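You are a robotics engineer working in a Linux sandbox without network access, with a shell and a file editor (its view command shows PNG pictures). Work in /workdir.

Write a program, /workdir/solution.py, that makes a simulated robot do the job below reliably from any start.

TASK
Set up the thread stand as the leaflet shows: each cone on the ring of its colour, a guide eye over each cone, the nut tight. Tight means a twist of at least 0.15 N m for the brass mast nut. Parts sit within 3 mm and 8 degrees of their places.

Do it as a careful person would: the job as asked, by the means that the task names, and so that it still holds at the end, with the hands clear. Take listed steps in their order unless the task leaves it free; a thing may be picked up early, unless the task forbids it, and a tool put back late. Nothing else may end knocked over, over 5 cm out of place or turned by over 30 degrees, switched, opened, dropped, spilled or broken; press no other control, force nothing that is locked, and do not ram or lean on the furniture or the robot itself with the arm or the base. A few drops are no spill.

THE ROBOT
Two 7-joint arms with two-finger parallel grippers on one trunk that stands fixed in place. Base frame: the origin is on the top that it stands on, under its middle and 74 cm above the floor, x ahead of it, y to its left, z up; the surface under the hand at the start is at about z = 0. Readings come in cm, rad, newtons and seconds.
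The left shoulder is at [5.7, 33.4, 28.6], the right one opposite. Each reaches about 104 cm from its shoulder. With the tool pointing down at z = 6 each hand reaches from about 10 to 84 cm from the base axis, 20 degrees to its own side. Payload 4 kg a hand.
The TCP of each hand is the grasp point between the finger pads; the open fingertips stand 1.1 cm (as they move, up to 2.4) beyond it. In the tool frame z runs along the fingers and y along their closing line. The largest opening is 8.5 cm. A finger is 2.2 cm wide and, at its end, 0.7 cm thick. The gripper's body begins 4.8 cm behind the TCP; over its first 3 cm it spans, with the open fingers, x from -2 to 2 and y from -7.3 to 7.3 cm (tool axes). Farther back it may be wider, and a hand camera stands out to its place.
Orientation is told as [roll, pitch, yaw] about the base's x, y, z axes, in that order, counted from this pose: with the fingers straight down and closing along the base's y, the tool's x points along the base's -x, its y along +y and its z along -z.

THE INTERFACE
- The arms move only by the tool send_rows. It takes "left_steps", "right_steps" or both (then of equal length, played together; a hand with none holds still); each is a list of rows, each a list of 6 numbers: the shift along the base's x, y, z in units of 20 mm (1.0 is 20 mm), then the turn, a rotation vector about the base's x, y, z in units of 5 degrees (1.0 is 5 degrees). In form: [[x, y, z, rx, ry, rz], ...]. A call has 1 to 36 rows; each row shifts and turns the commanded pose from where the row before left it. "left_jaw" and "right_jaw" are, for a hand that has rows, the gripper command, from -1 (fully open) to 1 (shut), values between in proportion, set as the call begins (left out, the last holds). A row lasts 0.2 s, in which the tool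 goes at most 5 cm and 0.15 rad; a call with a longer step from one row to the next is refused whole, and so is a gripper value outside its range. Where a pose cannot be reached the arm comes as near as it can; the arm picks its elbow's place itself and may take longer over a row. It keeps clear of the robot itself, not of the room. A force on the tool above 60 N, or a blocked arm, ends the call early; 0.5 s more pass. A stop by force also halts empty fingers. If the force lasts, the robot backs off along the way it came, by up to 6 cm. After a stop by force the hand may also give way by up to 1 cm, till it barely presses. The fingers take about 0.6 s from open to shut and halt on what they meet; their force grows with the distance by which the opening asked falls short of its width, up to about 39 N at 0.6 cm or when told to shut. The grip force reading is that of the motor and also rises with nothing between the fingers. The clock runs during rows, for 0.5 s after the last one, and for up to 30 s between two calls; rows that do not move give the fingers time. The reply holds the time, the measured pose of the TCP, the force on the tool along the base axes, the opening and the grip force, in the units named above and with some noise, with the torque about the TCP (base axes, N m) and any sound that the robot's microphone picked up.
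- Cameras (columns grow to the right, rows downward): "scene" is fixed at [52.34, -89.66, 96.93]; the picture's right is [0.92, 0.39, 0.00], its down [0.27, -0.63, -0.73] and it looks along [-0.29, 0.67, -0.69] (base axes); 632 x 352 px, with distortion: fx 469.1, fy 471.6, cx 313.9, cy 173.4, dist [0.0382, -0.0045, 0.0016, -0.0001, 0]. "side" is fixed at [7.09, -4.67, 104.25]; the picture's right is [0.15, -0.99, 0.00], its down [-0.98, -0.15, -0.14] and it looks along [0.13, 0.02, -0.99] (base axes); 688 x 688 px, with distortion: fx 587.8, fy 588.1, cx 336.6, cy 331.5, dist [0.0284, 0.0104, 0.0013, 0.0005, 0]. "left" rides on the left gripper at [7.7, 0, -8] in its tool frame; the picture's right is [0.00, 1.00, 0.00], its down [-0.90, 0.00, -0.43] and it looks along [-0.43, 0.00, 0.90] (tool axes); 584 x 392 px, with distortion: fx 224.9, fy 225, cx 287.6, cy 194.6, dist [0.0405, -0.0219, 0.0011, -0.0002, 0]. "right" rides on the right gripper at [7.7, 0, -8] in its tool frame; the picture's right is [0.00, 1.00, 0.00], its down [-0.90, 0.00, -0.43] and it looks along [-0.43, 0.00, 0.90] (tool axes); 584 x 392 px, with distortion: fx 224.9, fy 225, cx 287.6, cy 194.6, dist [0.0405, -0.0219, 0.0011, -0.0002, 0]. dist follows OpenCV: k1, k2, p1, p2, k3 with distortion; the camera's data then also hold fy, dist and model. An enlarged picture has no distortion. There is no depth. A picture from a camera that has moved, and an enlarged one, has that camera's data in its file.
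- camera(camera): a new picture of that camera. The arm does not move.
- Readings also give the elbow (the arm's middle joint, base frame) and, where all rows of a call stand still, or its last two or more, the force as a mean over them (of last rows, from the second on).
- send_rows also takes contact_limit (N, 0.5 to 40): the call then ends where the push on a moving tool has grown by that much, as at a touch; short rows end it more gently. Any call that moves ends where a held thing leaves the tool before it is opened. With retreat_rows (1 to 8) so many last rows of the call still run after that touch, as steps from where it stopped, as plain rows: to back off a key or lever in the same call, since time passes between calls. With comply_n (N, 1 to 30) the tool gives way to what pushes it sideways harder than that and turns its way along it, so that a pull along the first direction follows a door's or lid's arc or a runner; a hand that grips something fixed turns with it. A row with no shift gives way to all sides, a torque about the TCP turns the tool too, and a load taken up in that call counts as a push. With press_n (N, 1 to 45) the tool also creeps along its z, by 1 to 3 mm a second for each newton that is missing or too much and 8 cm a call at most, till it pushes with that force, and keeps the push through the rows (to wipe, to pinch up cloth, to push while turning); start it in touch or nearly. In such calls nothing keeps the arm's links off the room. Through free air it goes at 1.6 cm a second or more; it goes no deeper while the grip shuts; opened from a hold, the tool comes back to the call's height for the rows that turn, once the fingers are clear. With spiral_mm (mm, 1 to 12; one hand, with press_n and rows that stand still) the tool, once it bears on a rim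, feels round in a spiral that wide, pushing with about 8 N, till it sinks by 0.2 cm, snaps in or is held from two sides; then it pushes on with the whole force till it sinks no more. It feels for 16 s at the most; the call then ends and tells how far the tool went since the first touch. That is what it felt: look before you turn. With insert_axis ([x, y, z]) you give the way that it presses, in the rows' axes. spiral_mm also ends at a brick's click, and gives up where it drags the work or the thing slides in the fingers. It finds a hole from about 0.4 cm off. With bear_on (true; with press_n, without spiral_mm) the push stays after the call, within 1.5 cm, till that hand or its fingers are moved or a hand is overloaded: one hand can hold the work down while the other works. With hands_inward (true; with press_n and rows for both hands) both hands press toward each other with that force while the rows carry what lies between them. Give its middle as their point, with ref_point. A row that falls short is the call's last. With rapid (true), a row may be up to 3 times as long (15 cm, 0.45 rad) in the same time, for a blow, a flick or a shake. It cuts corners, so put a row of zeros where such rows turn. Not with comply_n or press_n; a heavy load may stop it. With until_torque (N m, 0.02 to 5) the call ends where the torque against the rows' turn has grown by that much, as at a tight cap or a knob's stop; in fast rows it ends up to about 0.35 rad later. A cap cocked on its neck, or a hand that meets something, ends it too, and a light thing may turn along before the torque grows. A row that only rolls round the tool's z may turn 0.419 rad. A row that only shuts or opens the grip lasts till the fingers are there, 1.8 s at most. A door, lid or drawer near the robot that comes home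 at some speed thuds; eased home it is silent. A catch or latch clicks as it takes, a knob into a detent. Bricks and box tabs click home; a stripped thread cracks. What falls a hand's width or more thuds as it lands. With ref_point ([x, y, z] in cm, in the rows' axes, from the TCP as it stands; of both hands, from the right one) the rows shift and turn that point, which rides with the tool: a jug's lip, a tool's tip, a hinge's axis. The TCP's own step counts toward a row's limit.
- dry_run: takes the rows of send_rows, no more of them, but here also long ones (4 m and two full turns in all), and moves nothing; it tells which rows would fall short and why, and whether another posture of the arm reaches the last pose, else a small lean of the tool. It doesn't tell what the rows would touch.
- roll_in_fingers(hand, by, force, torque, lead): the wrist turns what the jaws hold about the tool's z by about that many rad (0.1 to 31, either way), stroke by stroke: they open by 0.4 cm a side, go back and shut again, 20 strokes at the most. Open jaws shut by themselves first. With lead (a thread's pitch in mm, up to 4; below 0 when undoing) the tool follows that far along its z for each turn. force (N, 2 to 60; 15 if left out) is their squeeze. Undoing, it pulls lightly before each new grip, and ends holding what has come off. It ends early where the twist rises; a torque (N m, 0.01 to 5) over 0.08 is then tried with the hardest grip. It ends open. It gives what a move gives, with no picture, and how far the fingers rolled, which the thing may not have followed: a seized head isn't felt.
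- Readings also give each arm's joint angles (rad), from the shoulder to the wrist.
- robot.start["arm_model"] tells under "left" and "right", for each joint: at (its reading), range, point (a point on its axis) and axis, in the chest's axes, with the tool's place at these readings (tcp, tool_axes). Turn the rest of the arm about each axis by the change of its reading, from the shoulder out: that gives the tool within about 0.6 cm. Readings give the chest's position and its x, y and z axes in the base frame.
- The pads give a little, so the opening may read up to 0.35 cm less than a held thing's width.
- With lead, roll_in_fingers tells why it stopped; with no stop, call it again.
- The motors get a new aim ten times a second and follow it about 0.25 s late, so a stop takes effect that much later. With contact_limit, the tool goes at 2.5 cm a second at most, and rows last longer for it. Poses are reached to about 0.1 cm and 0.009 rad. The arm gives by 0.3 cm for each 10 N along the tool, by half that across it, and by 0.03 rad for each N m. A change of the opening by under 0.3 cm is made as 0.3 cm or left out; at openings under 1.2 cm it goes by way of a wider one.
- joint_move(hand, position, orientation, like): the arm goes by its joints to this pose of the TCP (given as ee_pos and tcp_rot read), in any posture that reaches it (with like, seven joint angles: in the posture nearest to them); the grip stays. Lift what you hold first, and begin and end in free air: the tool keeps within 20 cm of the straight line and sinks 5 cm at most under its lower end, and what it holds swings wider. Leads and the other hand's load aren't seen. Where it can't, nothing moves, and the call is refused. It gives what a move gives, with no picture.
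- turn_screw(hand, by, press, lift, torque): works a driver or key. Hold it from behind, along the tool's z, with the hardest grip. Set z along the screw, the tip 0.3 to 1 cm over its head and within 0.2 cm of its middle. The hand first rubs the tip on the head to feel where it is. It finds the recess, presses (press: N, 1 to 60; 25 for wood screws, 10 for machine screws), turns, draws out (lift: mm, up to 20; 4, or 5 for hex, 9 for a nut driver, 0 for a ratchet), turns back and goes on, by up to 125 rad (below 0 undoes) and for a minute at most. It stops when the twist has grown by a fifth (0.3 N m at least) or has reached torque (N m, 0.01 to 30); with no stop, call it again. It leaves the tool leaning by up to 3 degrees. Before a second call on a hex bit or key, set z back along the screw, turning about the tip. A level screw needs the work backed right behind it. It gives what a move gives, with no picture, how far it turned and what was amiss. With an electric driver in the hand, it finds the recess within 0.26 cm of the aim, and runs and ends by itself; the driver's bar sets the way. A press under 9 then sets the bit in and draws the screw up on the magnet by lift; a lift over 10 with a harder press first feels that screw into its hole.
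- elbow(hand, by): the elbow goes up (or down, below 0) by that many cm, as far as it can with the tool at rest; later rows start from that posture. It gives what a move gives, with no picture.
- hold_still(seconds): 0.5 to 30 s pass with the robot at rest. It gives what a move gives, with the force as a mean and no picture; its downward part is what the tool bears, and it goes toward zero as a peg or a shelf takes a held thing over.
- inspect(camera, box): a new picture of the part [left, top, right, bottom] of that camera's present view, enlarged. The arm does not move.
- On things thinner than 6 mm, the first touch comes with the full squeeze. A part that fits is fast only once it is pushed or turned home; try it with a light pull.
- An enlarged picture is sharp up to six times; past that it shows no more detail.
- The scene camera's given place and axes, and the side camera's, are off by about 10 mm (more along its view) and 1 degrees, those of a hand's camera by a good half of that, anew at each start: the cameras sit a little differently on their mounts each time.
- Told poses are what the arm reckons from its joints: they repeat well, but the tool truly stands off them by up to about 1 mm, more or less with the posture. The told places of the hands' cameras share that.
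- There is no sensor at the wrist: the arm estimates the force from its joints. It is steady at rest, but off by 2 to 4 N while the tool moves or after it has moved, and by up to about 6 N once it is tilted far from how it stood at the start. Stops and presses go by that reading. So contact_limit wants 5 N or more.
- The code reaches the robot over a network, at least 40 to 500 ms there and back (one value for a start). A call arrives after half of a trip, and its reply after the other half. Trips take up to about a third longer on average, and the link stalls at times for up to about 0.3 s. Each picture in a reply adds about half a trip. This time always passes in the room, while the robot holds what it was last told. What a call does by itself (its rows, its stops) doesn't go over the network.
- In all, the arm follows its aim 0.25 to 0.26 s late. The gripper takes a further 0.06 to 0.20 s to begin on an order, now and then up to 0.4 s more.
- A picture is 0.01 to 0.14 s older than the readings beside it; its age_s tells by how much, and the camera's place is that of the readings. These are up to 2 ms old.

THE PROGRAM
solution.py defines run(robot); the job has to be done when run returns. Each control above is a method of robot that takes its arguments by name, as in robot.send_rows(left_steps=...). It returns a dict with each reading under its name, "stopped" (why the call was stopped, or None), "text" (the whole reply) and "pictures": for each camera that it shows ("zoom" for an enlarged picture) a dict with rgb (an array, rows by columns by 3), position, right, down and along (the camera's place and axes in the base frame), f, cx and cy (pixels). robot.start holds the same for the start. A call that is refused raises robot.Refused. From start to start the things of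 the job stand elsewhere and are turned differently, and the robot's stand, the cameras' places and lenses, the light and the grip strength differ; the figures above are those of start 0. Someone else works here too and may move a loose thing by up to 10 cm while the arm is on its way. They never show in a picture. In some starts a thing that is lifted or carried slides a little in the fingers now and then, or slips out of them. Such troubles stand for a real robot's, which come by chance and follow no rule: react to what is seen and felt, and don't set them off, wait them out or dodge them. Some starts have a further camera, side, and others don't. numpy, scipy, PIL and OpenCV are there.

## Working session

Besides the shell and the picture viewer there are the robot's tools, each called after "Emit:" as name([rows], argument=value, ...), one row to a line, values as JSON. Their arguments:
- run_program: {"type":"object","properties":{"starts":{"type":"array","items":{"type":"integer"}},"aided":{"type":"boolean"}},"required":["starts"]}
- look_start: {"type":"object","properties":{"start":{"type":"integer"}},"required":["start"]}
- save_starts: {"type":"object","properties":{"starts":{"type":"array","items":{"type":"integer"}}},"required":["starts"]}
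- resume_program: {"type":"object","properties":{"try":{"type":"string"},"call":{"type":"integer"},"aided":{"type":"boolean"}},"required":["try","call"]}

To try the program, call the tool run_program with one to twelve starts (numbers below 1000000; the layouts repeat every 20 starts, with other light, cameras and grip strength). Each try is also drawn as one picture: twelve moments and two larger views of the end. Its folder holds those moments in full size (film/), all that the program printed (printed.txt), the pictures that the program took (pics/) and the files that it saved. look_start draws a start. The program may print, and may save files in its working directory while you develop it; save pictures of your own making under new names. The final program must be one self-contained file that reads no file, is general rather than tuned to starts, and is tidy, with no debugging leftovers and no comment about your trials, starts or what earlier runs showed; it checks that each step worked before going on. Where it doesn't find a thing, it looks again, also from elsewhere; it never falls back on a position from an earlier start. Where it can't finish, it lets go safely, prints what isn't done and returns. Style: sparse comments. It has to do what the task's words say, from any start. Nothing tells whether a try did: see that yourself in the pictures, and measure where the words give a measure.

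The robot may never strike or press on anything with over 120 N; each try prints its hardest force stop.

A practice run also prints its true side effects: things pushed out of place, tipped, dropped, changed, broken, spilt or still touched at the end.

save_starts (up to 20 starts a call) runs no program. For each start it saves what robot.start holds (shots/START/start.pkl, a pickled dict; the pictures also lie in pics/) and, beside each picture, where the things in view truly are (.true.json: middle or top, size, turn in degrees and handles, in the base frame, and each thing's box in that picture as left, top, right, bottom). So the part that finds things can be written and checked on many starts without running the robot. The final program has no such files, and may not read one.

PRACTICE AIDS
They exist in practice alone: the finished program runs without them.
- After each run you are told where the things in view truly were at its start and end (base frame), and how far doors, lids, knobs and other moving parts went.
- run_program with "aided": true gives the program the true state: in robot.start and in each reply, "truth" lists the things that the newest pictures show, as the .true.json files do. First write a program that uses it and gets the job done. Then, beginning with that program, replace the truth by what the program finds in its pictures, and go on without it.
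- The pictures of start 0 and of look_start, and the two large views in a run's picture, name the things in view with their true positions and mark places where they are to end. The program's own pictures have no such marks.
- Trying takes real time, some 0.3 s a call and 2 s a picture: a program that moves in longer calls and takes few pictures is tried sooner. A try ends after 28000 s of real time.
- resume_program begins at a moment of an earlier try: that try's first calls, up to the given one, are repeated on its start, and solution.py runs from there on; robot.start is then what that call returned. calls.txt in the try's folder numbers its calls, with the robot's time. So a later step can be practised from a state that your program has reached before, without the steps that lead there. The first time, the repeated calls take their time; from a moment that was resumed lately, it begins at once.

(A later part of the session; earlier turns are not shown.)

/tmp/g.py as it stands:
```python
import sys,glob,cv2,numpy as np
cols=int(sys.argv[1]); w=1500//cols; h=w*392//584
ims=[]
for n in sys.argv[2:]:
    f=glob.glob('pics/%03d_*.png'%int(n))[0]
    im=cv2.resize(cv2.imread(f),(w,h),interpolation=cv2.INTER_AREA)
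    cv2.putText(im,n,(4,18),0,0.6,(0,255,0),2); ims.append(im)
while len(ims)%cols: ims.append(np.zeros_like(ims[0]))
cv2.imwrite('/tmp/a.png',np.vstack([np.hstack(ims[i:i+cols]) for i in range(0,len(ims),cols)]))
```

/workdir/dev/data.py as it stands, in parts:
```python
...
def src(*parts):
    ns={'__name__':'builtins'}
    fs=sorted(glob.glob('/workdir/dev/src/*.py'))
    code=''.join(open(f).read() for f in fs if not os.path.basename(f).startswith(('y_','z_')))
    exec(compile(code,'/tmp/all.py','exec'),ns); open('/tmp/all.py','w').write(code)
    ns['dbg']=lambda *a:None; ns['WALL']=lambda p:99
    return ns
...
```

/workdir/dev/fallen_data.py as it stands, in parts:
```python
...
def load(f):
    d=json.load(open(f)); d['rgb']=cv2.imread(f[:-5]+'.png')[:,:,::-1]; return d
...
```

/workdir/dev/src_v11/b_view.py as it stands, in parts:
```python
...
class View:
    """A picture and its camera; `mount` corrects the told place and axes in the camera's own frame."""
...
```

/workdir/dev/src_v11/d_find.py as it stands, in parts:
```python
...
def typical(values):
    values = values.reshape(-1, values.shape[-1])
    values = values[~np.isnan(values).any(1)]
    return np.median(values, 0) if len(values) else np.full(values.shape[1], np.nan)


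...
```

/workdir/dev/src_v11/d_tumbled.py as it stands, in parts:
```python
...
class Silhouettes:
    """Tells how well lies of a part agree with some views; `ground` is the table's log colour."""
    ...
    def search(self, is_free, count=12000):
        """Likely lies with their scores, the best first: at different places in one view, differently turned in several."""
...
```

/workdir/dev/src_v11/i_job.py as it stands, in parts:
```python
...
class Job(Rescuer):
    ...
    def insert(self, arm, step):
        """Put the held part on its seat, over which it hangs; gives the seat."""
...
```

```bash
cd /workdir/runs/041_start461; python3 /tmp/g.py 5 248 277 325 351 374 463 500 521 524 527 573 607 663 666 681 720 758 862 870 873; ls pics | grep png | awk -F_ '$1>=640 && $1<=690' | sort -n | tr '\n' ' '; sed -n 606,626p calls.txt | awk '{printf "%s:%s:%s ", $1,$2,$4}'; cat ../../dev/src/d_tumbled.py
```

```text
643_zoom.png 644_zoom.png 645_zoom.png 646_zoom.png 647_zoom.png 648_zoom.png 649_zoom.png 663_zoom.png 666_zoom.png 675_zoom.png 676_zoom.png 677_zoom.png 678_zoom.png 679_zoom.png 680_zoom.png 681_zoom.png 682_zoom.png 685_zoom.png 686_zoom.png 689_right.png 606:757.3:dry_run 607:757.4:dry_run 608:758.1:dry_run 609:758.2:dry_run 610:758.4:dry_run 611:759.2:dry_run 612:759.4:dry_run 613:759.5:dry_run 614:767.4:send_rows 615:767.6:inspect 616:768.6:send_rows 617:773.2:send_rows 618:773.3:inspect 619:775.5:send_rows 620:777.9:send_rows 621:778.6:dry_run 622:786.5:send_rows 623:789.3:send_rows 624:789.5:dry_run 625:793.3:send_rows 626:793.5:inspect # Finding a part that has fallen
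#
# A lie is its middle and its axis; its body is bounded by two rims (radius, height over the middle).

BODIES = {"washer": [(2.7, -0.37), (2.7, 0.37)], "holder": [(1.88, -1.7), (1.42, 1.7)], "cone": [(2.88, -4.12), (2.17, 3.69)]}
RESTING_TILTS = {"washer": [0, 0.25, 0.5, 0.8], "holder": [0, 1.69, 1.69, np.pi], "cone": [0, 1.66, 1.66, 1.66]}


def unit(vectors):
    return vectors / np.maximum(np.linalg.norm(vectors, axis=-1, keepdims=True), 1e-9)


def body_points(kind, lies):
    middles, axes = lies[..., None, :3], lies[..., None, 3:]
    across, ring = unit(np.cross(axes, [0.6, 0.8, -0.4])), circle([0, 0, 0], 1, 20)
    spokes = ring[:, :1] * across + ring[:, 1:2] * np.cross(axes, across)
    return np.concatenate([middles + z * axes + radius * spokes for radius, z in BODIES[kind]], -2)


def body_balls(kind, lie):
    core = min(KINDS[kind].width, KINDS[kind].height) / 2
    return [np.r_[lie[:3] + along * lie[3:], core] for along in np.linspace(-1, 1, 4) * (KINDS[kind].height / 2 - core)]


def lowest(kind, lies):
    return body_points(kind, lies)[..., 2].min(-1)


def washer_match(views, lie):
    """The share of a lying washer's edges that the views bear out."""
    axis = lie[3:] * np.sign(lie[5])
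    across = unit(np.cross([0.3, 1, 0], axis))
    frame = Frame(lie[:3] - 0.4 * axis, np.column_stack([across, np.cross(axis, across), axis]))
    return fit_outline(views, OUTLINES["washer"], frame, [0.3, 0.3, 0.3, 0.15, 0.15, 0], [0.5, 0.5, 0.5, 0.2, 0.2, 0],
                       Obstacles([], [], []), 0.4).match


class Silhouettes:
    """Tells how well lies of a part agree with some views; `ground` is the table's log colour."""

    def __init__(self, views, ground, kind, colour, base_place):
        self.views, self.kind, self.base_place, self.layers = views, kind, base_place, []
        self.dice = np.random.default_rng(0)
        for view in views:
            tint = np.log(view.rgb + 6) - ground.astype(np.float32)
            red, green, blue = np.moveaxis(tint, -1, 0)
            leads = {"washer": [-0.35 - tint.mean(2), 0.55 - np.ptp(tint, axis=2)],
                     "holder": [3 * (red - blue - 0.06), 2 * (0.6 - red + blue), tint.mean(2) + 1.1],
                     "red": [red - green - 0.5], "yellow": [green - blue - 0.55], "blue": [blue - green - 0.1]}
            self.layers.append(np.dstack([tint, np.clip(np.min(leads[colour or kind], 0) / 0.25, 0, 1)]))

    def agreement(self, view, layers, lies, width):
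        """The share of the silhouette that has the part's colour inside and another outside, and a holder's dark bore."""
        pixels = view.project(body_points(self.kind, lies))
        corners = np.take_along_axis(pixels, (pixels @ circle([0, 0, 0], 1, 24)[:, :2].T).argmax(1)[..., None], 1)
        sides = np.roll(corners, -1, 1) - corners
        spots = corners[:, :, None] + sides[:, :, None] * np.array([[0.15], [0.5], [0.85]])
        step = unit(sides[..., ::-1] * [1, -1])[:, :, None] * max(width * view.pixels_per_cm(lies[0, :3]), 1.5)
        inside, outside, within = (np.nan_to_num(view.sample(points, layers)) for points in
                                   (spots - step, spots + step, 0.7 * spots + 0.3 * pixels.mean(1)[:, None, None]))
        contrast = np.abs(inside - outside)[..., :3].max(-1)
        scores = np.average((inside[..., 3] * contrast / (contrast + 0.15)).mean(2), 1, np.linalg.norm(sides, axis=2) + 1e-6)
        scores *= within[..., 3].mean((1, 2))
        if self.kind == "holder":
            facing = np.sum(unit(view.place - lies[:, :3]) * lies[:, 3:], 1, keepdims=True)
            bore = view.sample(view.project(lies[:, :3] + np.sign(facing) * BODIES["holder"][1][1] * lies[:, 3:]), layers)
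            dark = np.clip(within[..., :3].mean((1, 2, 3)) - np.nan_to_num(bore[:, :3]).mean(1), 0, 0.8) / 0.8
            scores *= 1 - 0.4 * np.abs(facing[:, 0]) * (1 - dark)
        return scores

    def scores(self, lies, width):
        return np.mean([self.agreement(view, layers, lies, width) for view, layers in zip(self.views, self.layers)], 0)

    def unsunk(self, lies):
        """The lies, lifted out of the table and the base."""
        on_disc = np.linalg.norm(lies[:, :2] - self.base_place[:2], axis=1) < DISC_RADIUS - 1.5
        return lies + np.outer(np.maximum(DISC_TOP * on_disc - lowest(self.kind, lies), 0), np.eye(6)[2])

    def improve(self, lies):
        """The best lie and its score after a random search from these."""
        for spread in np.geomspace(0.5, 0.03, 12):
            trials = self.dice.choice(lies, 250) + self.dice.normal(size=(250, 6)) * spread * np.repeat([1, 0.45], 3)
            trials[:, 3:] = unit(trials[:, 3:])
            lies = self.unsunk(np.vstack([lies, trials, lies * [1, 1, 1, -1, -1, -1]]))
            scores = self.scores(lies, 0.08 + 0.6 * spread)
            lies = lies[np.argsort(-scores)[:12]]
        return lies[0], scores.max()

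    def search(self, is_free, count=12000):
        """Likely lies with their scores, the best first: at different places in one view, differently turned in several."""
        view = self.views[0]
        pixels = self.dice.permutation(np.argwhere(cv2.blur(self.layers[0][..., 3], (5, 5)) > 0.6))[:count, ::-1]
        tilts, yaws = self.dice.choice(RESTING_TILTS[self.kind], count)[:, None], self.dice.uniform(0, 2 * np.pi, count)
        lies = np.c_[np.zeros((count, 3)), heading(yaws) * np.sin(tilts) + UP * np.cos(tilts)]
        pixels = pixels[is_free(view.on_level(pixels, 2.5))]
        if not len(pixels):
            return []
        heights = self.dice.choice([0, 0, 0, DISC_TOP, DISC_TOP, 3], count) - lowest(self.kind, lies)
        lies[:, :3] = view.on_level(self.dice.choice(pixels, count), heights[:, None])
        lies, found = lies[np.argsort(-self.scores(self.unsunk(lies), 0.5))], []
        weights = np.repeat([0.4, 0] if len(self.views) == 1 else [0, 1.2], 3)
        while len(lies) and len(found) < 6:
            alike = np.linalg.norm((lies - lies[0]) * weights, axis=1) < 1
            found.append(self.improve(lies[alike][:12]))
            lies = lies[~alike]
        return sorted((entry for entry in found if is_free(entry[0][:3])), key=lambda entry: -entry[1])
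```

View /tmp/a.png

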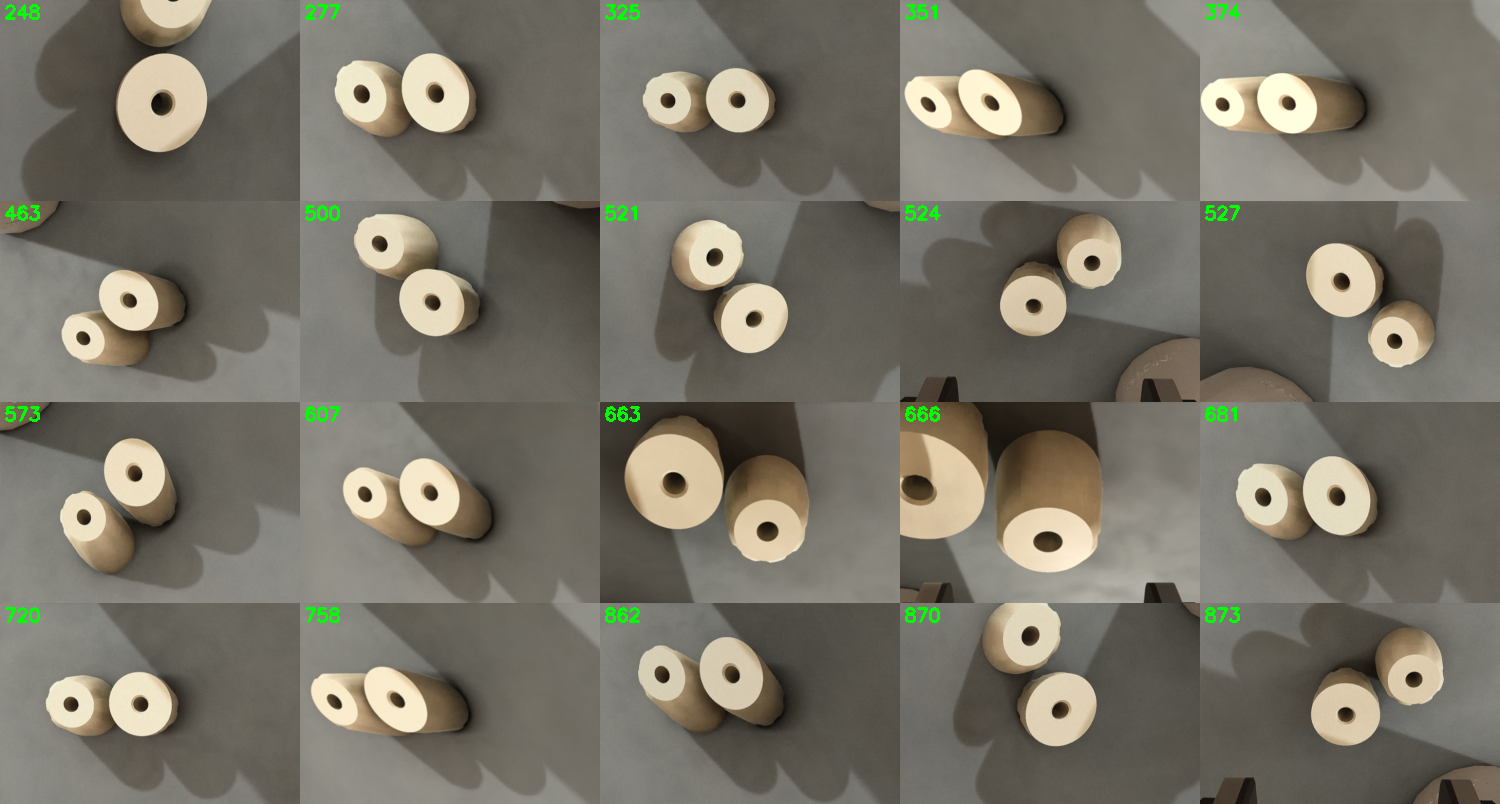

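```bash
cd /workdir; cat dev/src/b_view.py dev/src/c_parts.py dev/src/d_fit.py; cat dev/t_wash.py | head -50
```

```text
# Pictures


class View:
    """A picture and its camera; `mount` corrects the told place and axes in the camera's own frame."""

    def __init__(self, picture, mount=None):
        self.rgb = cv2.GaussianBlur(np.asarray(picture["rgb"], np.float32), (0, 0), 0.7)
        self.size = np.array(self.rgb.shape[1::-1])
        self.focal = np.array([picture["f"], picture.get("fy", picture["f"])])
        self.middle = np.array([picture["cx"], picture["cy"]])
        self.lens = np.array(picture.get("dist", np.zeros(5)), float)
        self.told_place = np.array(picture["position"], float)
        axes = np.column_stack([picture["right"], picture["down"], picture["along"]])
        self.told_axes = Rotation.from_matrix(axes).as_matrix()
        self.remount(np.zeros(6) if mount is None else mount)

    def remount(self, mount):
        self.place = self.told_place + self.told_axes @ mount[:3]
        self.axes = self.told_axes @ turn_matrix(mount[3:])
        return self

    def project(self, points):
        local = (np.asarray(points, float) - self.place) @ self.axes
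        flat = local[..., :2] / np.maximum(local[..., 2:], 1e-3)
        if self.lens.any():
            k1, k2, p1, p2 = self.lens[:4]
            a, b = flat[..., 0], flat[..., 1]
            r2 = np.minimum(a * a + b * b, 3.0)
            gain = 1 + k1 * r2 + k2 * r2 * r2
            flat = np.stack([a * gain + 2 * p1 * a * b + p2 * (r2 + 2 * a * a),
                             b * gain + p1 * (r2 + 2 * b * b) + 2 * p2 * a * b], -1)
        return flat * self.focal + self.middle

    def on_level(self, pixels, z):
        flat = (np.asarray(pixels, float) - self.middle) / self.focal
        rays = np.concatenate([flat, np.ones(flat.shape[:-1] + (1,))], -1) @ self.axes.T
        return self.place + rays * (self.place[2] - z) / np.maximum(-rays[..., 2:], 0.05)

    def inside(self, pixels, border=1):
        return ((pixels >= border) & (pixels <= self.size - 1 - border)).all(-1)

    def sample(self, pixels, image=None):
        """Image values at the pixels; NaN outside the picture."""
        image = self.rgb if image is None else image
        flat = np.clip(pixels, -9, 9999).astype(np.float32).reshape(-1, 2)
        padded = np.resize(flat, (len(flat) // 512 + 1, 512, 2))
        values = cv2.remap(image, padded, None, cv2.INTER_LINEAR, borderValue=(np.nan,) * 4)
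        return values.reshape((-1,) + image.shape[2:])[:len(flat)].reshape(pixels.shape[:-1] + image.shape[2:])

    def pixels_per_cm(self, point):
        return self.focal[0] / max((point - self.place) @ self.axes[:, 2], 1.0)


# The parts
#
# An outline has a row for each edge point: place, tangent, outward normal, facing and shade. Facing 1 shows only
# from the side that it faces, -1 only from behind. Shade 1 is lighter inside, -1 darker. 0 is either.


def circle(centre, radius, count=16):
    return np.asarray(centre, float) + radius * heading(np.arange(count) * 2 * np.pi / count)


def rim(radius, z, facing=0, shade=0, centre=(0, 0, 0), count=40):
    normals = circle([0, 0, 0], 1, count)
    return np.c_[centre + radius * normals + z * UP, np.cross(UP, normals), normals, [[facing, shade]] * count]


def ridge(start, end, normal, facing=0, shade=0, count=6):
    along = np.subtract(end, start) / np.linalg.norm(np.subtract(end, start))
    return np.c_[np.linspace(start, end, count + 2)[1:-1], [[*along, *normal, facing, shade]] * count]


def polygon(sides, flats, z, facing=0, shade=0, count=6):
    corners = circle(z * UP, flats / 2 / np.cos(np.pi / sides), sides)
    return np.vstack([ridge(corners[k - 1], corners[k], heading((2 * k - 1) * np.pi / sides), facing, shade, count)
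                      for k in range(sides)])


PINS = circle([0, 0, 0], PIN_CIRCLE, 3)
OUTLINES = {
    "washer": [rim(2.695, 0.71, -1, -1, count=60), rim(2.7, 0.1, 1, -1, count=60), rim(0.473, 0.81, count=20)],
    "holder": [rim(0.441, 3.4, 0, -1), rim(1.355, 3.4), rim(1.856, 0.02, 1)],
    "cone": [rim(1.038, 10, 0, -1), rim(1.258, 10, -1, 1), rim(1.318, 8.9, 1), rim(2.1, 8.69, 1), rim(2.828, 0.88, 1)],
    "guide": [rim(1.3, 1.515, -1, -1), polygon(6, 0.95, 1.6, count=3),
              *(rim(0.46, 0.53, 0, 1, pin, 20) for pin in PINS), *(rim(0.227, 0.59, 0, -1, pin, 12) for pin in PINS)],
    "nut": [rim(0.322, 1.45, 0, -1, count=30), rim(1.2, 1.45, count=50)],
    "block": [polygon(4, 6.45, 0.75, -1, count=12), polygon(4, 6.45, 0.05, 1, count=12), rim(1.9, 3.55, 1, count=30)],
    "mast": [polygon(6, MAST_FLATS, MAST_SHOULDER), rim(0.2, MAST_LENGTH, count=16)],
    "base": [*(rim(radius, DISC_TOP, 0, shade, pin, 48) for pin in PINS for radius, shade in zip(RING_RADII, (1, -1))),
             rim(9.405, 1.1, -1, 1, count=90), polygon(6, SOCKET_FLATS, SOCKET_TOP, 0, -1, 4)],
    "held mast": [rim(0.2, MAST_LENGTH, 1, 1, count=24), rim(0.2, MAST_LENGTH, -1, count=24),
                  polygon(6, MAST_FLATS, 0.2, 1, count=10),
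                  *(ridge([-0.346, 0.6 * side, 0.3], [-0.346, 0.6 * side, 12], [-0.5, 0.866 * side, 0], count=20)
                    for side in (-1, 1))],
}
OUTLINES = {name: np.vstack(rows) for name, rows in OUTLINES.items()}


@dataclass
class Kind:
    """`posts` are the (radius, top) that fill it, `period` its turn symmetry (0 if round); it is gripped with the
    fingertips at height `tips`, where it is `width` wide, by asking for an opening `squeeze` less than that. An opening
    under `narrowest` means that the hold is lost; that of soft felt tells nothing."""
    posts: list
    period: float = 0.0
    tips: float = 0.0
    width: float = 0.0
    narrowest: float = 0.0
    squeeze: float = 1.0

    @property
    def height(self):
        return self.posts[-1][1]

    @property
    def radius(self):
        return self.posts[0][0]

    @property
    def open_width(self):
        return self.width + 1.6


KINDS = {
    "washer": Kind([(2.7, 0.8)], 0, 0.18, 5.4, 0, 0.55),
    "holder": Kind([(1.85, 1.7), (1.6, 3.4)], 0, 1.2, 3.55, 2.75),
    "cone": Kind([(2.85, 4.5), (2.5, 9), (1.3, 10)], 0, 6.0, 4.8, 4.0),
    "mast": Kind([(0.75, MAST_LENGTH)], SIXTH, 13.6, MAST_FLATS, 1.08),
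    "guide": Kind([(6.2, 0.6), (1.3, 1.6)], THIRD, 0.7, 2.6, 1.8),
    "nut": Kind([(1.3, 1.45)], 0, 0.35, 2.6, 1.8),
    "block": Kind([(4.6, 0.8), (1.9, 3.6)], np.pi / 2),
    "base": Kind([(DISC_RADIUS, DISC_TOP), (1.45, SOCKET_TOP)], THIRD),
}


@dataclass(eq=False)
class Thing:
    """A thing standing upright with the middle of its foot at `place`."""
    kind: str
    place: np.ndarray
    yaw: float = 0.0
    colour: str = ""
    score: float = 0.0

    @property
    def axes(self):
        return turn_matrix(self.yaw * UP)

    def posts(self):
        x, y, z = self.place
        posts = [(x, y, radius, z if z > PIN_TOP else 0, z + top) for radius, top in KINDS[self.kind].posts]
        if self.kind == "base":
            posts += [(*pin[:2], 0.4, 0, PIN_TOP) for pin in self.place + PINS @ self.axes.T]
        return posts


# Fitting outlines

FINEST_STEP = 0.1


@dataclass
class Frame:
    """Where an outline lies; `match` is the share of its visible edge points that the pictures bear out."""
    place: np.ndarray
    axes: np.ndarray
    match: float = 0.0

    @property
    def yaw(self):
        return float(np.arctan2(self.axes[1, 0], self.axes[0, 0]))

    def moved(self, twists, pivot=0.0):
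        """Shifted, turned about the point at height `pivot`, and stretched along y, all in its own axes."""
        axes = self.axes @ turn_matrix(twists[..., 3:6]) * (1 + twists[..., None, 6:] * [0, 1, 0])
        return Frame(self.place + (twists[..., :3] + pivot * UP) @ self.axes.T - pivot * axes[..., 2], axes)

    def points(self, local):
        return self.place[..., None, :] + local @ np.swapaxes(self.axes, -1, -2)


def visible_rows(view, outline, frame, cover):
    points, normals = frame.points(outline[:, :3]), outline[:, 6:9] @ frame.axes.T
    rays = view.place - points
    lengths = np.linalg.norm(rays, axis=1, keepdims=True)
    level = rays - np.outer(rays @ frame.axes[:, 2], frame.axes[:, 2])
    facing = np.sum(normals * level, 1) / np.maximum(np.linalg.norm(level, axis=1), 1e-6)
    shows = ((outline[:, 9] == 0) | (outline[:, 9] * facing > 0.05)) & view.inside(view.project(points), 4)
    steps = np.linspace(0, 1, 48)[:, None, None] ** 1.5 * (lengths - 4.3) + 0.3
    return outline[shows & (cover.gap(points + steps * rays / lengths).min(0) > 0)]


def outline_contrast(view, rows, frames, width):
    inside, outside = (log_colours(view, frames.points(rows[:, :3] + way * width * rows[:, 6:9])) for way in (-1, 1))
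    change = np.nan_to_num(inside - outside)
    contrast = np.where(rows[:, 10] == 0, np.abs(change).max(-1), (change * rows[:, 10:11]).max(-1))
    return np.minimum(contrast, 0.5).mean(1)


def search_outline(views, visible, frame, span, pivot):
    """The frame within `span` (three shifts, three turns, a stretch) at which the outline has the most contrast."""
    offsets = np.vstack(visible)[:, :3] - pivot * UP
    radii = [np.linalg.norm(np.cross(axis, offsets), axis=1).max() for axis in np.eye(3)]
    levers = np.r_[1, 1, 1, radii, np.abs(offsets[:, 1]).max()]
    step = FINEST_STEP
    while np.prod(2 * np.ceil(span * levers / step) + 1) > 4000:
        step *= 1.25
    counts = np.ceil(span * levers / step)
    guesses = np.array(list(product(*(np.arange(-count, count + 1) for count in counts)))) * step / levers
    nudges = np.array(list(product(*((-1, 0, 1) if count else (0,) for count in counts)))) / levers
    while True:
        frames = frame.moved(guesses, pivot)
        scores = sum(outline_contrast(view, rows[::len(rows) // 120 + 1], frames, 0.8 * step)
                     for view, rows in zip(views, visible) if len(rows))
        if step < 0.7 * FINEST_STEP:
            return frame.moved(guesses[scores.argmax()], pivot)
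        step /= 2
        guesses = (guesses[np.argsort(-scores)[:8], None] + nudges * step).reshape(-1, 7)


def find_edges(view, rows, frame, window):
    """For each row the strongest edge within `window` pixels: of the clear ones the points, pixels and normals."""
    pixels, ahead, outward = (view.project(frame.points(rows[:, :3] + 0.01 * way)) for way in (0, rows[:, 3:6], rows[:, 6:9]))
    normals = (ahead - pixels)[:, ::-1] * [1, -1]
    normals *= (np.sign(np.sum(normals * (outward - pixels), 1)) / np.linalg.norm(normals, axis=1))[:, None]
    along = normals[:, ::-1] * [1, -1]
    offsets = np.arange(-window - 1.5, window + 1.6, 0.5)
    line = pixels[:, None] + offsets[:, None] * normals[:, None]
    colours = np.mean([view.sample(line + shift * along[:, None]) for shift in (-1.5, 0, 1.5)], axis=0)
    change = np.nan_to_num(colours[:, :-4] - colours[:, 4:])
    strength = np.linalg.norm(change, axis=2) * ((change.max(2) + change.min(2)) * rows[:, 10:11] >= 0)
    peak = (strength[:, 1:-1] >= strength[:, :-2]) & (strength[:, 1:-1] > strength[:, 2:])
    best = (peak * strength[:, 1:-1] / (1 + (offsets[3:-3] / window) ** 2)).argmax(1)
    every = np.arange(len(rows))
    before, top, after = (strength[every, best + k] for k in range(3))
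    found = offsets[best + 3] + 0.25 * np.clip((before - after) / np.minimum(before - 2 * top + after, -1e-6), -1, 1)
    clear = peak[every, best] & (top > 2.5 + 0.04 * np.nan_to_num(colours[every, best + 3]).mean(1))
    return rows[clear, :3], (pixels + found[:, None] * normals)[clear], normals[clear]


def edge_misses(views, edges, frame):
    return np.concatenate([np.sum((view.project(frame.points(points)) - pixels) * normals, 1)
                           for view, (points, pixels, normals) in zip(views, edges)])


def soften(misses, softness):
    """Residuals in which stray edges count little, and many edge points as a few dozen."""
    return np.sign(misses) * np.sqrt(np.log1p((misses / softness) ** 2) * 40 / max(len(misses), 40))


def refine_outline(views, visible, frame, freedom, pivot):
    basis = np.diag(freedom)[freedom > 0]
    sharpness = np.mean([view.pixels_per_cm(frame.place + pivot * UP) for view in views])
    shares = np.zeros(len(basis))

    def residuals(trial, edges, softness):
        return np.r_[soften(edge_misses(views, edges, frame.moved(trial @ basis, pivot)), softness), trial]

    for reach in (0.1, 0.05, 0.025, 0):
        window = np.ceil(max(reach * sharpness, 3))
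        edges = [find_edges(view, rows, frame.moved(shares @ basis, pivot), window) for view, rows in zip(views, visible)]
        shares = least_squares(residuals, shares, max_nfev=15, args=(edges, window / 4)).x
    fitted = frame.moved(shares @ basis, pivot)
    close = np.abs(edge_misses(views, edges, fitted)) < 0.8 + 0.012 * sharpness
    fitted.match = close.sum() / sum(len(rows) for rows in visible)
    SHOW(views, visible, fitted, edges)
    return fitted


def fit_mount(views, edges, frame, turn_freedom):
    """A thing's frame and the camera's mount that agree best with its edges in several views, and the miss in pixels."""
    def unpack(shares):
        return frame.moved(np.r_[shares[:2], 0, 0, 0, turn_freedom * shares[2], 0]), shares[3:] * np.repeat([1.0, 0.015], 3)

    def misses(fitted, mount):
        return edge_misses([view.remount(mount) for view in views], edges, fitted)

    best = unpack(least_squares(lambda shares: np.r_[misses(*unpack(shares)), shares], np.zeros(9), loss="soft_l1").x)
    return *best, float(np.median(np.abs(misses(*best))))


def fit_outline(views, outline, frame, span, freedom, cover, pivot=0.0):
    """Search within `span`, then fit to the edges; `freedom` tells how far each shift and turn is likely to go."""
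    for stage, limits in ((search_outline, span), (refine_outline, freedom)):
        visible = [visible_rows(view, outline, frame, cover) for view in views]
        if len(visible[0]) < 16:
            return Frame(frame.place, frame.axes)
        frame = stage(views, visible, frame, np.r_[limits, 0.0][:7], pivot)
    return frame


import sys,time; sys.path.insert(0,'/workdir/dev')
from data import *; from fallen_data import *
from multiprocessing import Pool
S=src(); S['SHOW']=lambda *a:None; globals().update({k:v for k,v in S.items() if not k.startswith('__')})
FS=sorted(glob.glob('/workdir/runs/*/lie*.pkl'))
def job_of(e):
    job=Rescuer.__new__(Rescuer); job.things=[Thing(**t) for t in e['things']]; job.leaflets=e['leaflets']; job.base=job.all_of('base')[0]; job.fallen_balls=[]; job.arms=[]
    return job
def one(f):
    e=pickle.load(open(f,'rb'))
    if e['kind']!='washer' or len(e['near'])<2: return None
    job=job_of(e); views=[unpack(S,w) for w in e['near']]; full=unpack(S,e['full'])
    step=Step(e['kind'],'',None,0,e['colour'])
    found=job.lies_in(views,full,step,[e['place']],3)
    t=e['true']
    if t is None:
        cands=[np.array([24.1,-8.55,1.55])]
        if int(f[-7:-4])>42: cands=[e['lie'][:3]]
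        t=dict(centre=cands[0],tilt=-1)
    res=[]
    for lie,sc in found[:3]:
        axis=lie[3:]*np.sign(lie[5]); x=unit(np.cross([0.3,1,0],axis))
        fr=Frame(lie[:3]-0.4*axis,np.column_stack([x,np.cross(axis,x),axis]))
        fr=fit_outline(views,OUTLINES['washer'],fr,[0.3,0.3,0.3,0.15,0.15,0],[0.5,0.5,0.5,0.2,0.2,0],Obstacles([],[],[]),0.4)
        res.append((round(fr.match,2),round(sc,2),np.linalg.norm(fr.points(0.4*UP[None])[0]-t['centre']).round(2),round(np.degrees(np.arccos(fr.axes[2,2])))))
    return np.linalg.norm((e['place']-t['centre'])[:2])<3,"%s %s true tilt %d: "%(f.split('/')[-2][9:],f[-7:-4],t['tilt'])+' '.join('(m%.2f s%.2f e%.2f t%d)'%r for r in res),len(res)
if __name__=='__main__':
    R=[r for r in Pool(2).map(one,FS) if r]
    for r in R:
        if r[0]: print('T',r[1])
    for r in R:
        if not r[0] and r[2]: print('F',r[1])
```

```bash
cd /workdir; ls runs/041_start461/pics | grep -E "_(right|left)\.png" | sort -n | head -60 | tr '\n' ' '; ls runs/*/lie*.pkl | wc -l; ls dev; grep -n "def find_holders" -A28 dev/src/d_find.py; grep -n "def typical" -A8 dev/src/*.py
```

```text
000_left.png 000_right.png 002_right.png 003_left.png 084_right.png 085_left.png 257_right.png 281_right.png 294_right.png 307_right.png 330_right.png 355_left.png 378_left.png 391_left.png 415_right.png 427_right.png 440_right.png 467_right.png 480_right.png 504_right.png 517_right.png 531_right.png 552_right.png 577_right.png 620_left.png 689_right.png 702_right.png 724_right.png 736_right.png 762_left.png 774_left.png 786_left.png 808_left.png 831_right.png 844_right.png 866_right.png 891_right.png 900_right.png 936_right.png 980_left.png 1063_right.png 1075_right.png 1087_right.png 1110_right.png 1134_left.png 1166_right.png 1178_right.png 1200_right.png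 1223_right.png 1236_right.png 1245_right.png 1266_right.png 1291_right.png 1325_left.png 1346_left.png 1392_right.png 1414_right.png 1426_right.png 1439_right.png 1463_left.png 279
build.py
collect.py
data.py
dims.py
ed.py
exlib.py
fallen_data.py
grid.py
grips.py
holds.py
l.sh
layouts.py
log.sh
m1.py
m2.py
m3.py
m4.py
mont.py
show.py
src
src_v1
src_v10
src_v11
src_v2
src_v3
src_v4
src_v5
src_v6
src_v7
src_v8
src_v9
t_369.py
t_block.py
t_block2.py
t_block3.py
t_block4.py
t_fallen.py
t_find.py
t_fit.py
t_lie.py
t_reach.py
t_right.py
t_slips.py
t_wash.py
t_wgrip.py
t_wrist.py
vis0.py
z_exp_drop.py
z_exp_rescue.py
z_exp_washer.py
93:def find_holders(view):
94-    for place, score, tint, uneven, drop in find_bored(view, "holder", 0.9):
95-        FEAT("holder", place, score, tint.mean(), tint[0] - tint[2], tint[1] - tint[2], uneven, drop)
96-        if score > 0.7 and tint.mean() > 0.15 and 0 < tint[0] - tint[2] < 0.65 and uneven < 0.14 and drop > 0.2:
97-            yield Thing("holder", on_foot(place, "holder"), score=score)
98-
99-
100-def find_nuts(view):
101-    for place, score, tint, uneven, _ in find_bored(view, "nut", 0.75):
102-        outside = typical(log_colours(view, circle(place, 2.3))) - ground_colour(view, place, 4.5)
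103-        FEAT("nut", place, score, tint.mean(), tint[0] - tint[2], tint[1] - tint[2], uneven, outside[0] - outside[2])
104-        if tint[0] - tint[2] > 0.7 and tint[1] - tint[2] > 0.5 and uneven < 0.25 and outside[0] - outside[2] < 0.3:
105-            yield Thing("nut", on_foot(place, "nut"), score=score)
106-
107-
108-def cone_colour(view, top):
109-    """The commonest colour of the thread under a cone's white tube, and its share."""
110-    white = typical(log_colours(view, circle(top, 1.14)))
111-    names = [colour_name(tint) for tint in log_colours(view, circle(top - UP, 1.8, 24)) - white]
112-    colour = max(("green", *RING_COLOURS), key=names.count)
113-    return colour, names.count(colour) / len(names)
114-
115-
116-def find_cones(view):
117-    level = Level(view, KINDS["cone"].height, 0.08)
118-    pale = level.colours.min(2)
119-    contrasts = level.around(pale, 1.14, 16) - np.maximum(level.around(pale, 0.75, 16), level.around(pale, 0.3, 16))
120-    for place, score in level.peaks(contrasts, 2, 0.2):
121-        colour, share = cone_colour(view, place)
dev/src/d_find.py:10:def typical(values):
dev/src/d_find.py-11-    values = values.reshape(-1, values.shape[-1])
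dev/src/d_find.py-12-    values = values[~np.isnan(values).any(1)]
dev/src/d_find.py-13-    return np.median(values, 0) if len(values) else np.full(values.shape[1], np.nan)
dev/src/d_find.py-14-
dev/src/d_find.py-15-
dev/src/d_find.py-16-def colour_name(tint):
dev/src/d_find.py-17-    """The name of a log colour taken relative to a grey."""
dev/src/d_find.py-18-    red, green, blue = tint
```

```bash
cd /workdir; cat dev/data.py dev/fallen_data.py | head -70; cat > dev/t_461.py <<'E'
import sys,time,json; sys.path.insert(0,'/workdir/dev')
from data import *; from fallen_data import *
S=src(); S['SHOW']=lambda *a:None; globals().update({k:v for k,v in S.items() if not k.startswith('__')})
R='/workdir/runs/041_start461/pics/'
def V(n):
    f=glob.glob(R+'%03d_*.png'%n)[0]; d=json.load(open(f[:-4]+'.json')); d['rgb']=cv2.imread(f)[:,:,::-1]
    return View(d)
if __name__=='__main__':
    for ov,ns in ((517,(521,524,527)),(866,(870,873,876))):
        o=V(ov); vs=[V(n) for n in ns]
        g=typical(np.log(o.rgb+6)); print('ground',g)
        s=Silhouettes(vs,g,'holder','',np.array([24.6,-7.2,0]))
        for lie,sc in s.search(lambda p: np.linalg.norm(p[...,:2]-[18.3,-29.5],axis=-1)<2.5): print(lie.round(2),round(sc,2))
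        ims=[np.vstack([v.rgb,np.repeat(l[...,3:],3,2)*255]) for v,l in zip(vs,s.layers)]
        cv2.imwrite('/tmp/a.png',cv2.resize(np.hstack(ims).clip(0,255).astype(np.uint8)[:,:,::-1],None,fx=0.8,fy=0.8))
E
python3 dev/t_461.py
```

```text
import glob,pickle,cv2,numpy as np,sys,os
sys.path.insert(0,os.path.dirname(__file__))
np.set_printoptions(suppress=True,precision=2,linewidth=170)
def src(*parts):
    ns={'__name__':'builtins'}
    fs=sorted(glob.glob('/workdir/dev/src/*.py'))
    code=''.join(open(f).read() for f in fs if not os.path.basename(f).startswith(('y_','z_')))
    exec(compile(code,'/tmp/all.py','exec'),ns); open('/tmp/all.py','w').write(code)
    ns['dbg']=lambda *a:None; ns['WALL']=lambda p:99
    return ns
def surveys():
    for f in sorted(glob.glob('/workdir/runs/00[67]_*/log.pkl')):
        d=pickle.load(open(f,'rb'))
        for e in d['log']: e['pic']['rgb']=cv2.imdecode(e['pic']['rgb'],1)
        yield f.split('/')[-2],d
def load_fit(S,run,n):
    d=pickle.load(open(glob.glob('/workdir/runs/%s*/fit%03d.pkl'%(run,n))[0],'rb')); vs=[]
    for w in d['views']:
        v=S['View'].__new__(S['View']); vars(v).update(w); v.rgb=cv2.imdecode(w['png'],1).astype(np.float32); vs.append(v)
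    return vs,S['Frame'](d['place'],d['axes'],d['match']),d['rows']
def overlay(v,fr,rows,gain=1):
    im=(v.rgb*gain).clip(0,255).astype(np.uint8).copy()
    for u in v.project(fr.points(rows[:,:3])): cv2.circle(im,tuple(np.round(u*16).astype(int)),14,(255,0,255),-1,cv2.LINE_AA,4)
    return im
import json,glob,cv2,numpy as np,re,os
def pics(run,lo=0,hi=99999):
    for f in sorted(glob.glob('/workdir/runs/%s/pics/*.json'%run),key=lambda f:int(os.path.basename(f).split('_')[0])):
        n=int(os.path.basename(f).split('_')[0])
        if lo<=n<=hi and not f.endswith('true.json'): yield n,f
def load(f):
    d=json.load(open(f)); d['rgb']=cv2.imread(f[:-5]+'.png')[:,:,::-1]; return d
import pickle
def unpack(S,w):
    v=S['View'].__new__(S['View']); vars(v).update(w); v.rgb=cv2.imdecode(w['png'],1).astype(np.float32); return v
def cases(S,pat='022_*'):
    out=[]
    for f in sorted(glob.glob('/workdir/runs/%s/fallen.pkl'%pat)):
        for e in pickle.load(open(f,'rb')):
            e['run']=f.split('/')[-2][9:]; e['full']=unpack(S,e['full']); e['near']=[unpack(S,w) for w in e['near']]; out.append(e)
    return out
ground [4.85 4.83 4.75]
[ 18.96 -29.94   1.98   0.85   0.52  -0.14] 0.23
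[ 19.14 -30.31   1.77   0.02   0.02  -1.  ] 0.23
[ 19.   -30.24   2.74  -0.83   0.51   0.22] 0.22
[ 18.98 -30.26   2.78  -0.83   0.52   0.21] 0.21
[ 18.82 -30.01   1.74   0.61  -0.76  -0.21] 0.21
[ 18.84 -29.96   1.65   0.96  -0.26  -0.13] 0.2
ground [4.84 4.81 4.73]
[ 18.75 -30.06   1.84  -0.44  -0.9   -0.04] 0.21
[ 18.76 -30.06   1.87  -0.43  -0.9   -0.05] 0.21
[ 19.19 -30.19   1.76   0.04  -0.01  -1.  ] 0.21
[ 18.84 -30.22   2.21  -0.85   0.48   0.22] 0.2
[ 18.83 -30.22   2.22  -0.84   0.5    0.23] 0.2
[ 18.87 -29.82   1.66   0.77   0.61  -0.16] 0.2
```

View /tmp/a.png

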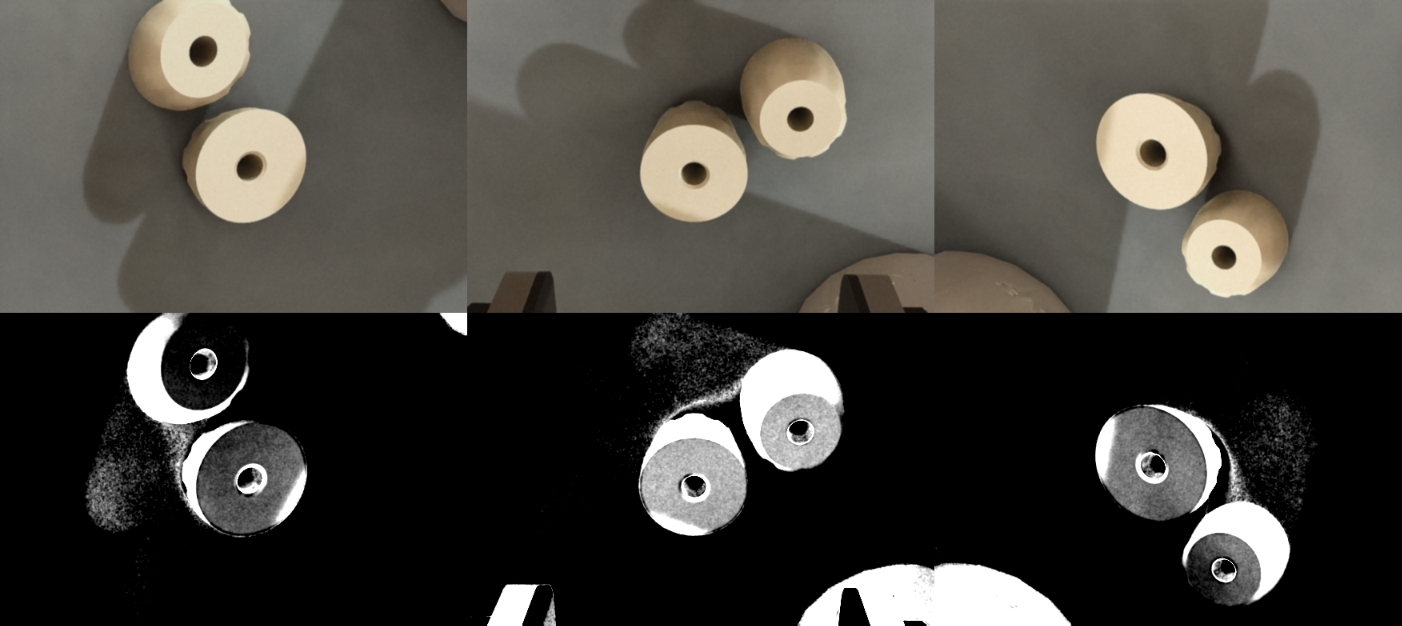

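```bash
cd /workdir; cat dev/t_lie.py | head -40; cat dev/t_fallen.py | head -50; python3 - <<'E'
import glob,pickle,collections
c=collections.Counter()
for f in glob.glob('/workdir/runs/*/lie*.pkl'):
    e=pickle.load(open(f,'rb')); c[(e['kind'],f.split('/')[-2], e['true'] is not None)]+=1
print(sorted(c.items()))
print(glob.glob('/workdir/runs/*/fallen.pkl'))
E
nproc
```

```text
import sys,time; sys.path.insert(0,'/workdir/dev')
from data import *; from fallen_data import *
from multiprocessing import Pool
S=src(); globals().update({k:v for k,v in S.items() if not k.startswith('__')})
FS=sorted(glob.glob('/workdir/runs/%s*/lie*.pkl'%sys.argv[1]))
def job_of(e):
    job=Rescuer.__new__(Rescuer); job.things=[Thing(**t) for t in e['things']]; job.leaflets=e['leaflets']; job.base=job.all_of('base')[0]
    return job
def one(f):
    e=pickle.load(open(f,'rb'))
    if e['kind'] not in sys.argv[2:] or len(e['near'])<2: return None
    job=job_of(e); views=[unpack(S,w) for w in e['near']]; full=unpack(S,e['full'])
    step=Step(e['kind'],'',None,0,e['colour'])
    found=job.lies_in(views,full,step,e['place'],3)
    lie,sc=found[0] if found else (np.r_[e['place'],0,0,1],0)
    t=e['true']; err=lie[:3]-t['centre'] if t else np.full(3,99)
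    return np.linalg.norm((e['place']-t['centre'])[:2])<3, sc, "%s %s %s old %.2f new %.2f at %s err %s tilt %.0f true %d"%(f.split('/')[-2][9:],f[-7:-4],e['kind'],e['score'],sc,lie[:3],err,np.degrees(np.arccos(lie[5])),t['tilt'])
if __name__=='__main__':
    R=[r for r in Pool(2).map(one,FS) if r]
    for r in R:
        if r[0]: print('T',r[2])
    for r in sorted([r for r in R if not r[0]],key=lambda r:-r[1])[:12]: print('F',r[2])
import sys,time; sys.path.insert(0,'/workdir/dev')
from data import *; from fallen_data import *
from multiprocessing import Pool
S=src(); C=cases(S); globals().update({k:v for k,v in S.items() if not k.startswith('__')})
def free_test(c):
    things=[Thing(**t) for t in c['things']]; part=Thing(c['kind'],c['at'],colour=c['colour']); cam=c['full'].place
    same=[t for t in things if (t.kind,t.colour)==(part.kind,part.colour) or (part.kind,t.kind)==('holder','base')]
    room=Obstacles(ROBOT_POSTS,[],c['leaflets'])
    def is_free(p):
        ok=(np.linalg.norm((p-c['at'])[...,:2],axis=-1)<25)&(room.gap(p)>-0.5)
        for t in same:
            mid=t.place+KINDS[t.kind].height/2*UP
            ok&=np.linalg.norm(np.cross(mid-cam,unit(p-cam)),axis=-1)>1.2
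        return ok
    return part,is_free
def one(i):
    c=C[i]; t=c['true']; part,is_free=free_test(c); dice=np.random.default_rng(0); t0=time.time()
    v=c['full']; ground=ground_colour(v,c['at'],16) if 0 else typical(np.log(v.rgb+6))
    F=Silhouettes([v],ground,part.kind,part.colour).search(is_free); t1=time.time()
    cen=np.array(t['centre']); ray=lambda g:np.linalg.norm(np.cross(cen-v.place,unit(g[:3]-v.place)))
    k=min(range(len(F)),key=lambda k:ray(F[k][0])) if F else None
    s="%2d %-6s tilt %3d z %.1f | "%(i,part.kind,t['tilt'],cen[2])
    if k is None: return s+"none",None
    g=F[k][0]; s+="rank %d ray %.1f d %.1f tilt %3.0f scores %s"%(k,ray(g),np.linalg.norm(g[:3]-cen),np.degrees(np.arccos(g[5])),np.array([f[1] for f in F[:4]]))
    near=[n for n in c['near'] if n.inside(n.project(cen+circle([0,0,0],3.5,8))).all()]
    if near:
        G=Silhouettes(near if len(near)>1 else near+[v],ground,part.kind,part.colour).search(lambda p:is_free(p)&(np.linalg.norm((p-g[:3])[...,:2],axis=-1)<3)); g,sc=G[0] if G else (g,0)
        s+=" | n%d err %s tilt %3.0f score %.2f"%(len(near),g[:3]-cen,np.degrees(np.arccos(g[5])),sc)
    v=near[-1] if near else v
    im=v.rgb.clip(0,255).astype(np.uint8).copy()
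    p=v.project(cen); r=7*v.pixels_per_cm(cen); M=np.array([[80/r,0,80-p[0]*80/r],[0,80/r,80-p[1]*80/r]])
    im=cv2.warpAffine(im,M,(160,160))
    for j,u in enumerate(v.project(body_points(part.kind,g[None])[0])): cv2.circle(im,tuple(np.round(M@np.r_[u,1]*16).astype(int)),14,(0,255,0) if j<20 else (255,0,255),-1,cv2.LINE_AA,4)
    cv2.putText(im,"%d"%i,(2,12),0,0.45,(255,255,255),1)
    return s+" %.1fs %.1fs"%(t1-t0,time.time()-t1),im
if __name__=='__main__':
    ids=[i for i in range(len(C)) if len(sys.argv)<2 or C[i]['kind'] in sys.argv]
    R=Pool(2).map(one,ids)
    for s,_ in sorted(R,key=lambda r:r[0][3:9]): print(s)
    ims=[im for _,im in R if im is not None]; ims+=[np.zeros_like(ims[0])]*(-len(ims)%10)
    cv2.imwrite('/tmp/a.png',np.vstack([np.hstack(ims[k:k+10]) for k in range(0,len(ims),10)])[:,:,::-1])
[(('cone', '023_start340', True), 1), (('cone', '023_start341', True), 1), (('cone', '023_start342', True), 3), (('cone', '023_start343', True), 2), (('cone', '025_start344', True), 1), (('cone', '025_start345', True), 1), (('cone', '025_start346', True), 5), (('cone', '025_start347', True), 2), (('cone', '025_start348', True), 3), (('cone', '025_start349', True), 3), (('cone', '028_start380', True), 3), (('cone', '028_start384', True), 4), (('cone', '028_start393', True), 6), (('cone', '030_start369', False), 10), (('cone', '031_start369', False), 3), (('cone', '039_start449', False), 2), (('holder', '023_start340', True), 4), (('holder', '023_start341', True), 24), (('holder', '023_start342', True), 67), (('holder', '023_start343', True), 11), (('holder', '025_start344', True), 4), (('holder', '025_start345', True), 4), (('holder', '025_start346', True), 10), (('holder', '025_start347', True), 4), (('holder', '025_start348', True), 5), (('holder', '025_start349',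 True), 4), (('holder', '028_start380', True), 2), (('holder', '039_start441', False), 1), (('washer', '023_start342', True), 8), (('washer', '023_start343', True), 10), (('washer', '025_start346', True), 3), (('washer', '025_start347', True), 3), (('washer', '025_start348', True), 12), (('washer', '025_start349', True), 1), (('washer', '034_start415', False), 36), (('washer', '035_start415', False), 4), (('washer', '036_start415', False), 5), (('washer', '037_start415', False), 6), (('washer', '038_start430', False), 1)]
['/workdir/runs/022_start17/fallen.pkl', '/workdir/runs/022_start8/fallen.pkl', '/workdir/runs/022_start3/fallen.pkl', '/workdir/runs/022_start7/fallen.pkl', '/workdir/runs/022_start1/fallen.pkl', '/workdir/runs/022_start10/fallen.pkl', '/workdir/runs/022_start2/fallen.pkl', '/workdir/runs/022_start11/fallen.pkl']
2
```

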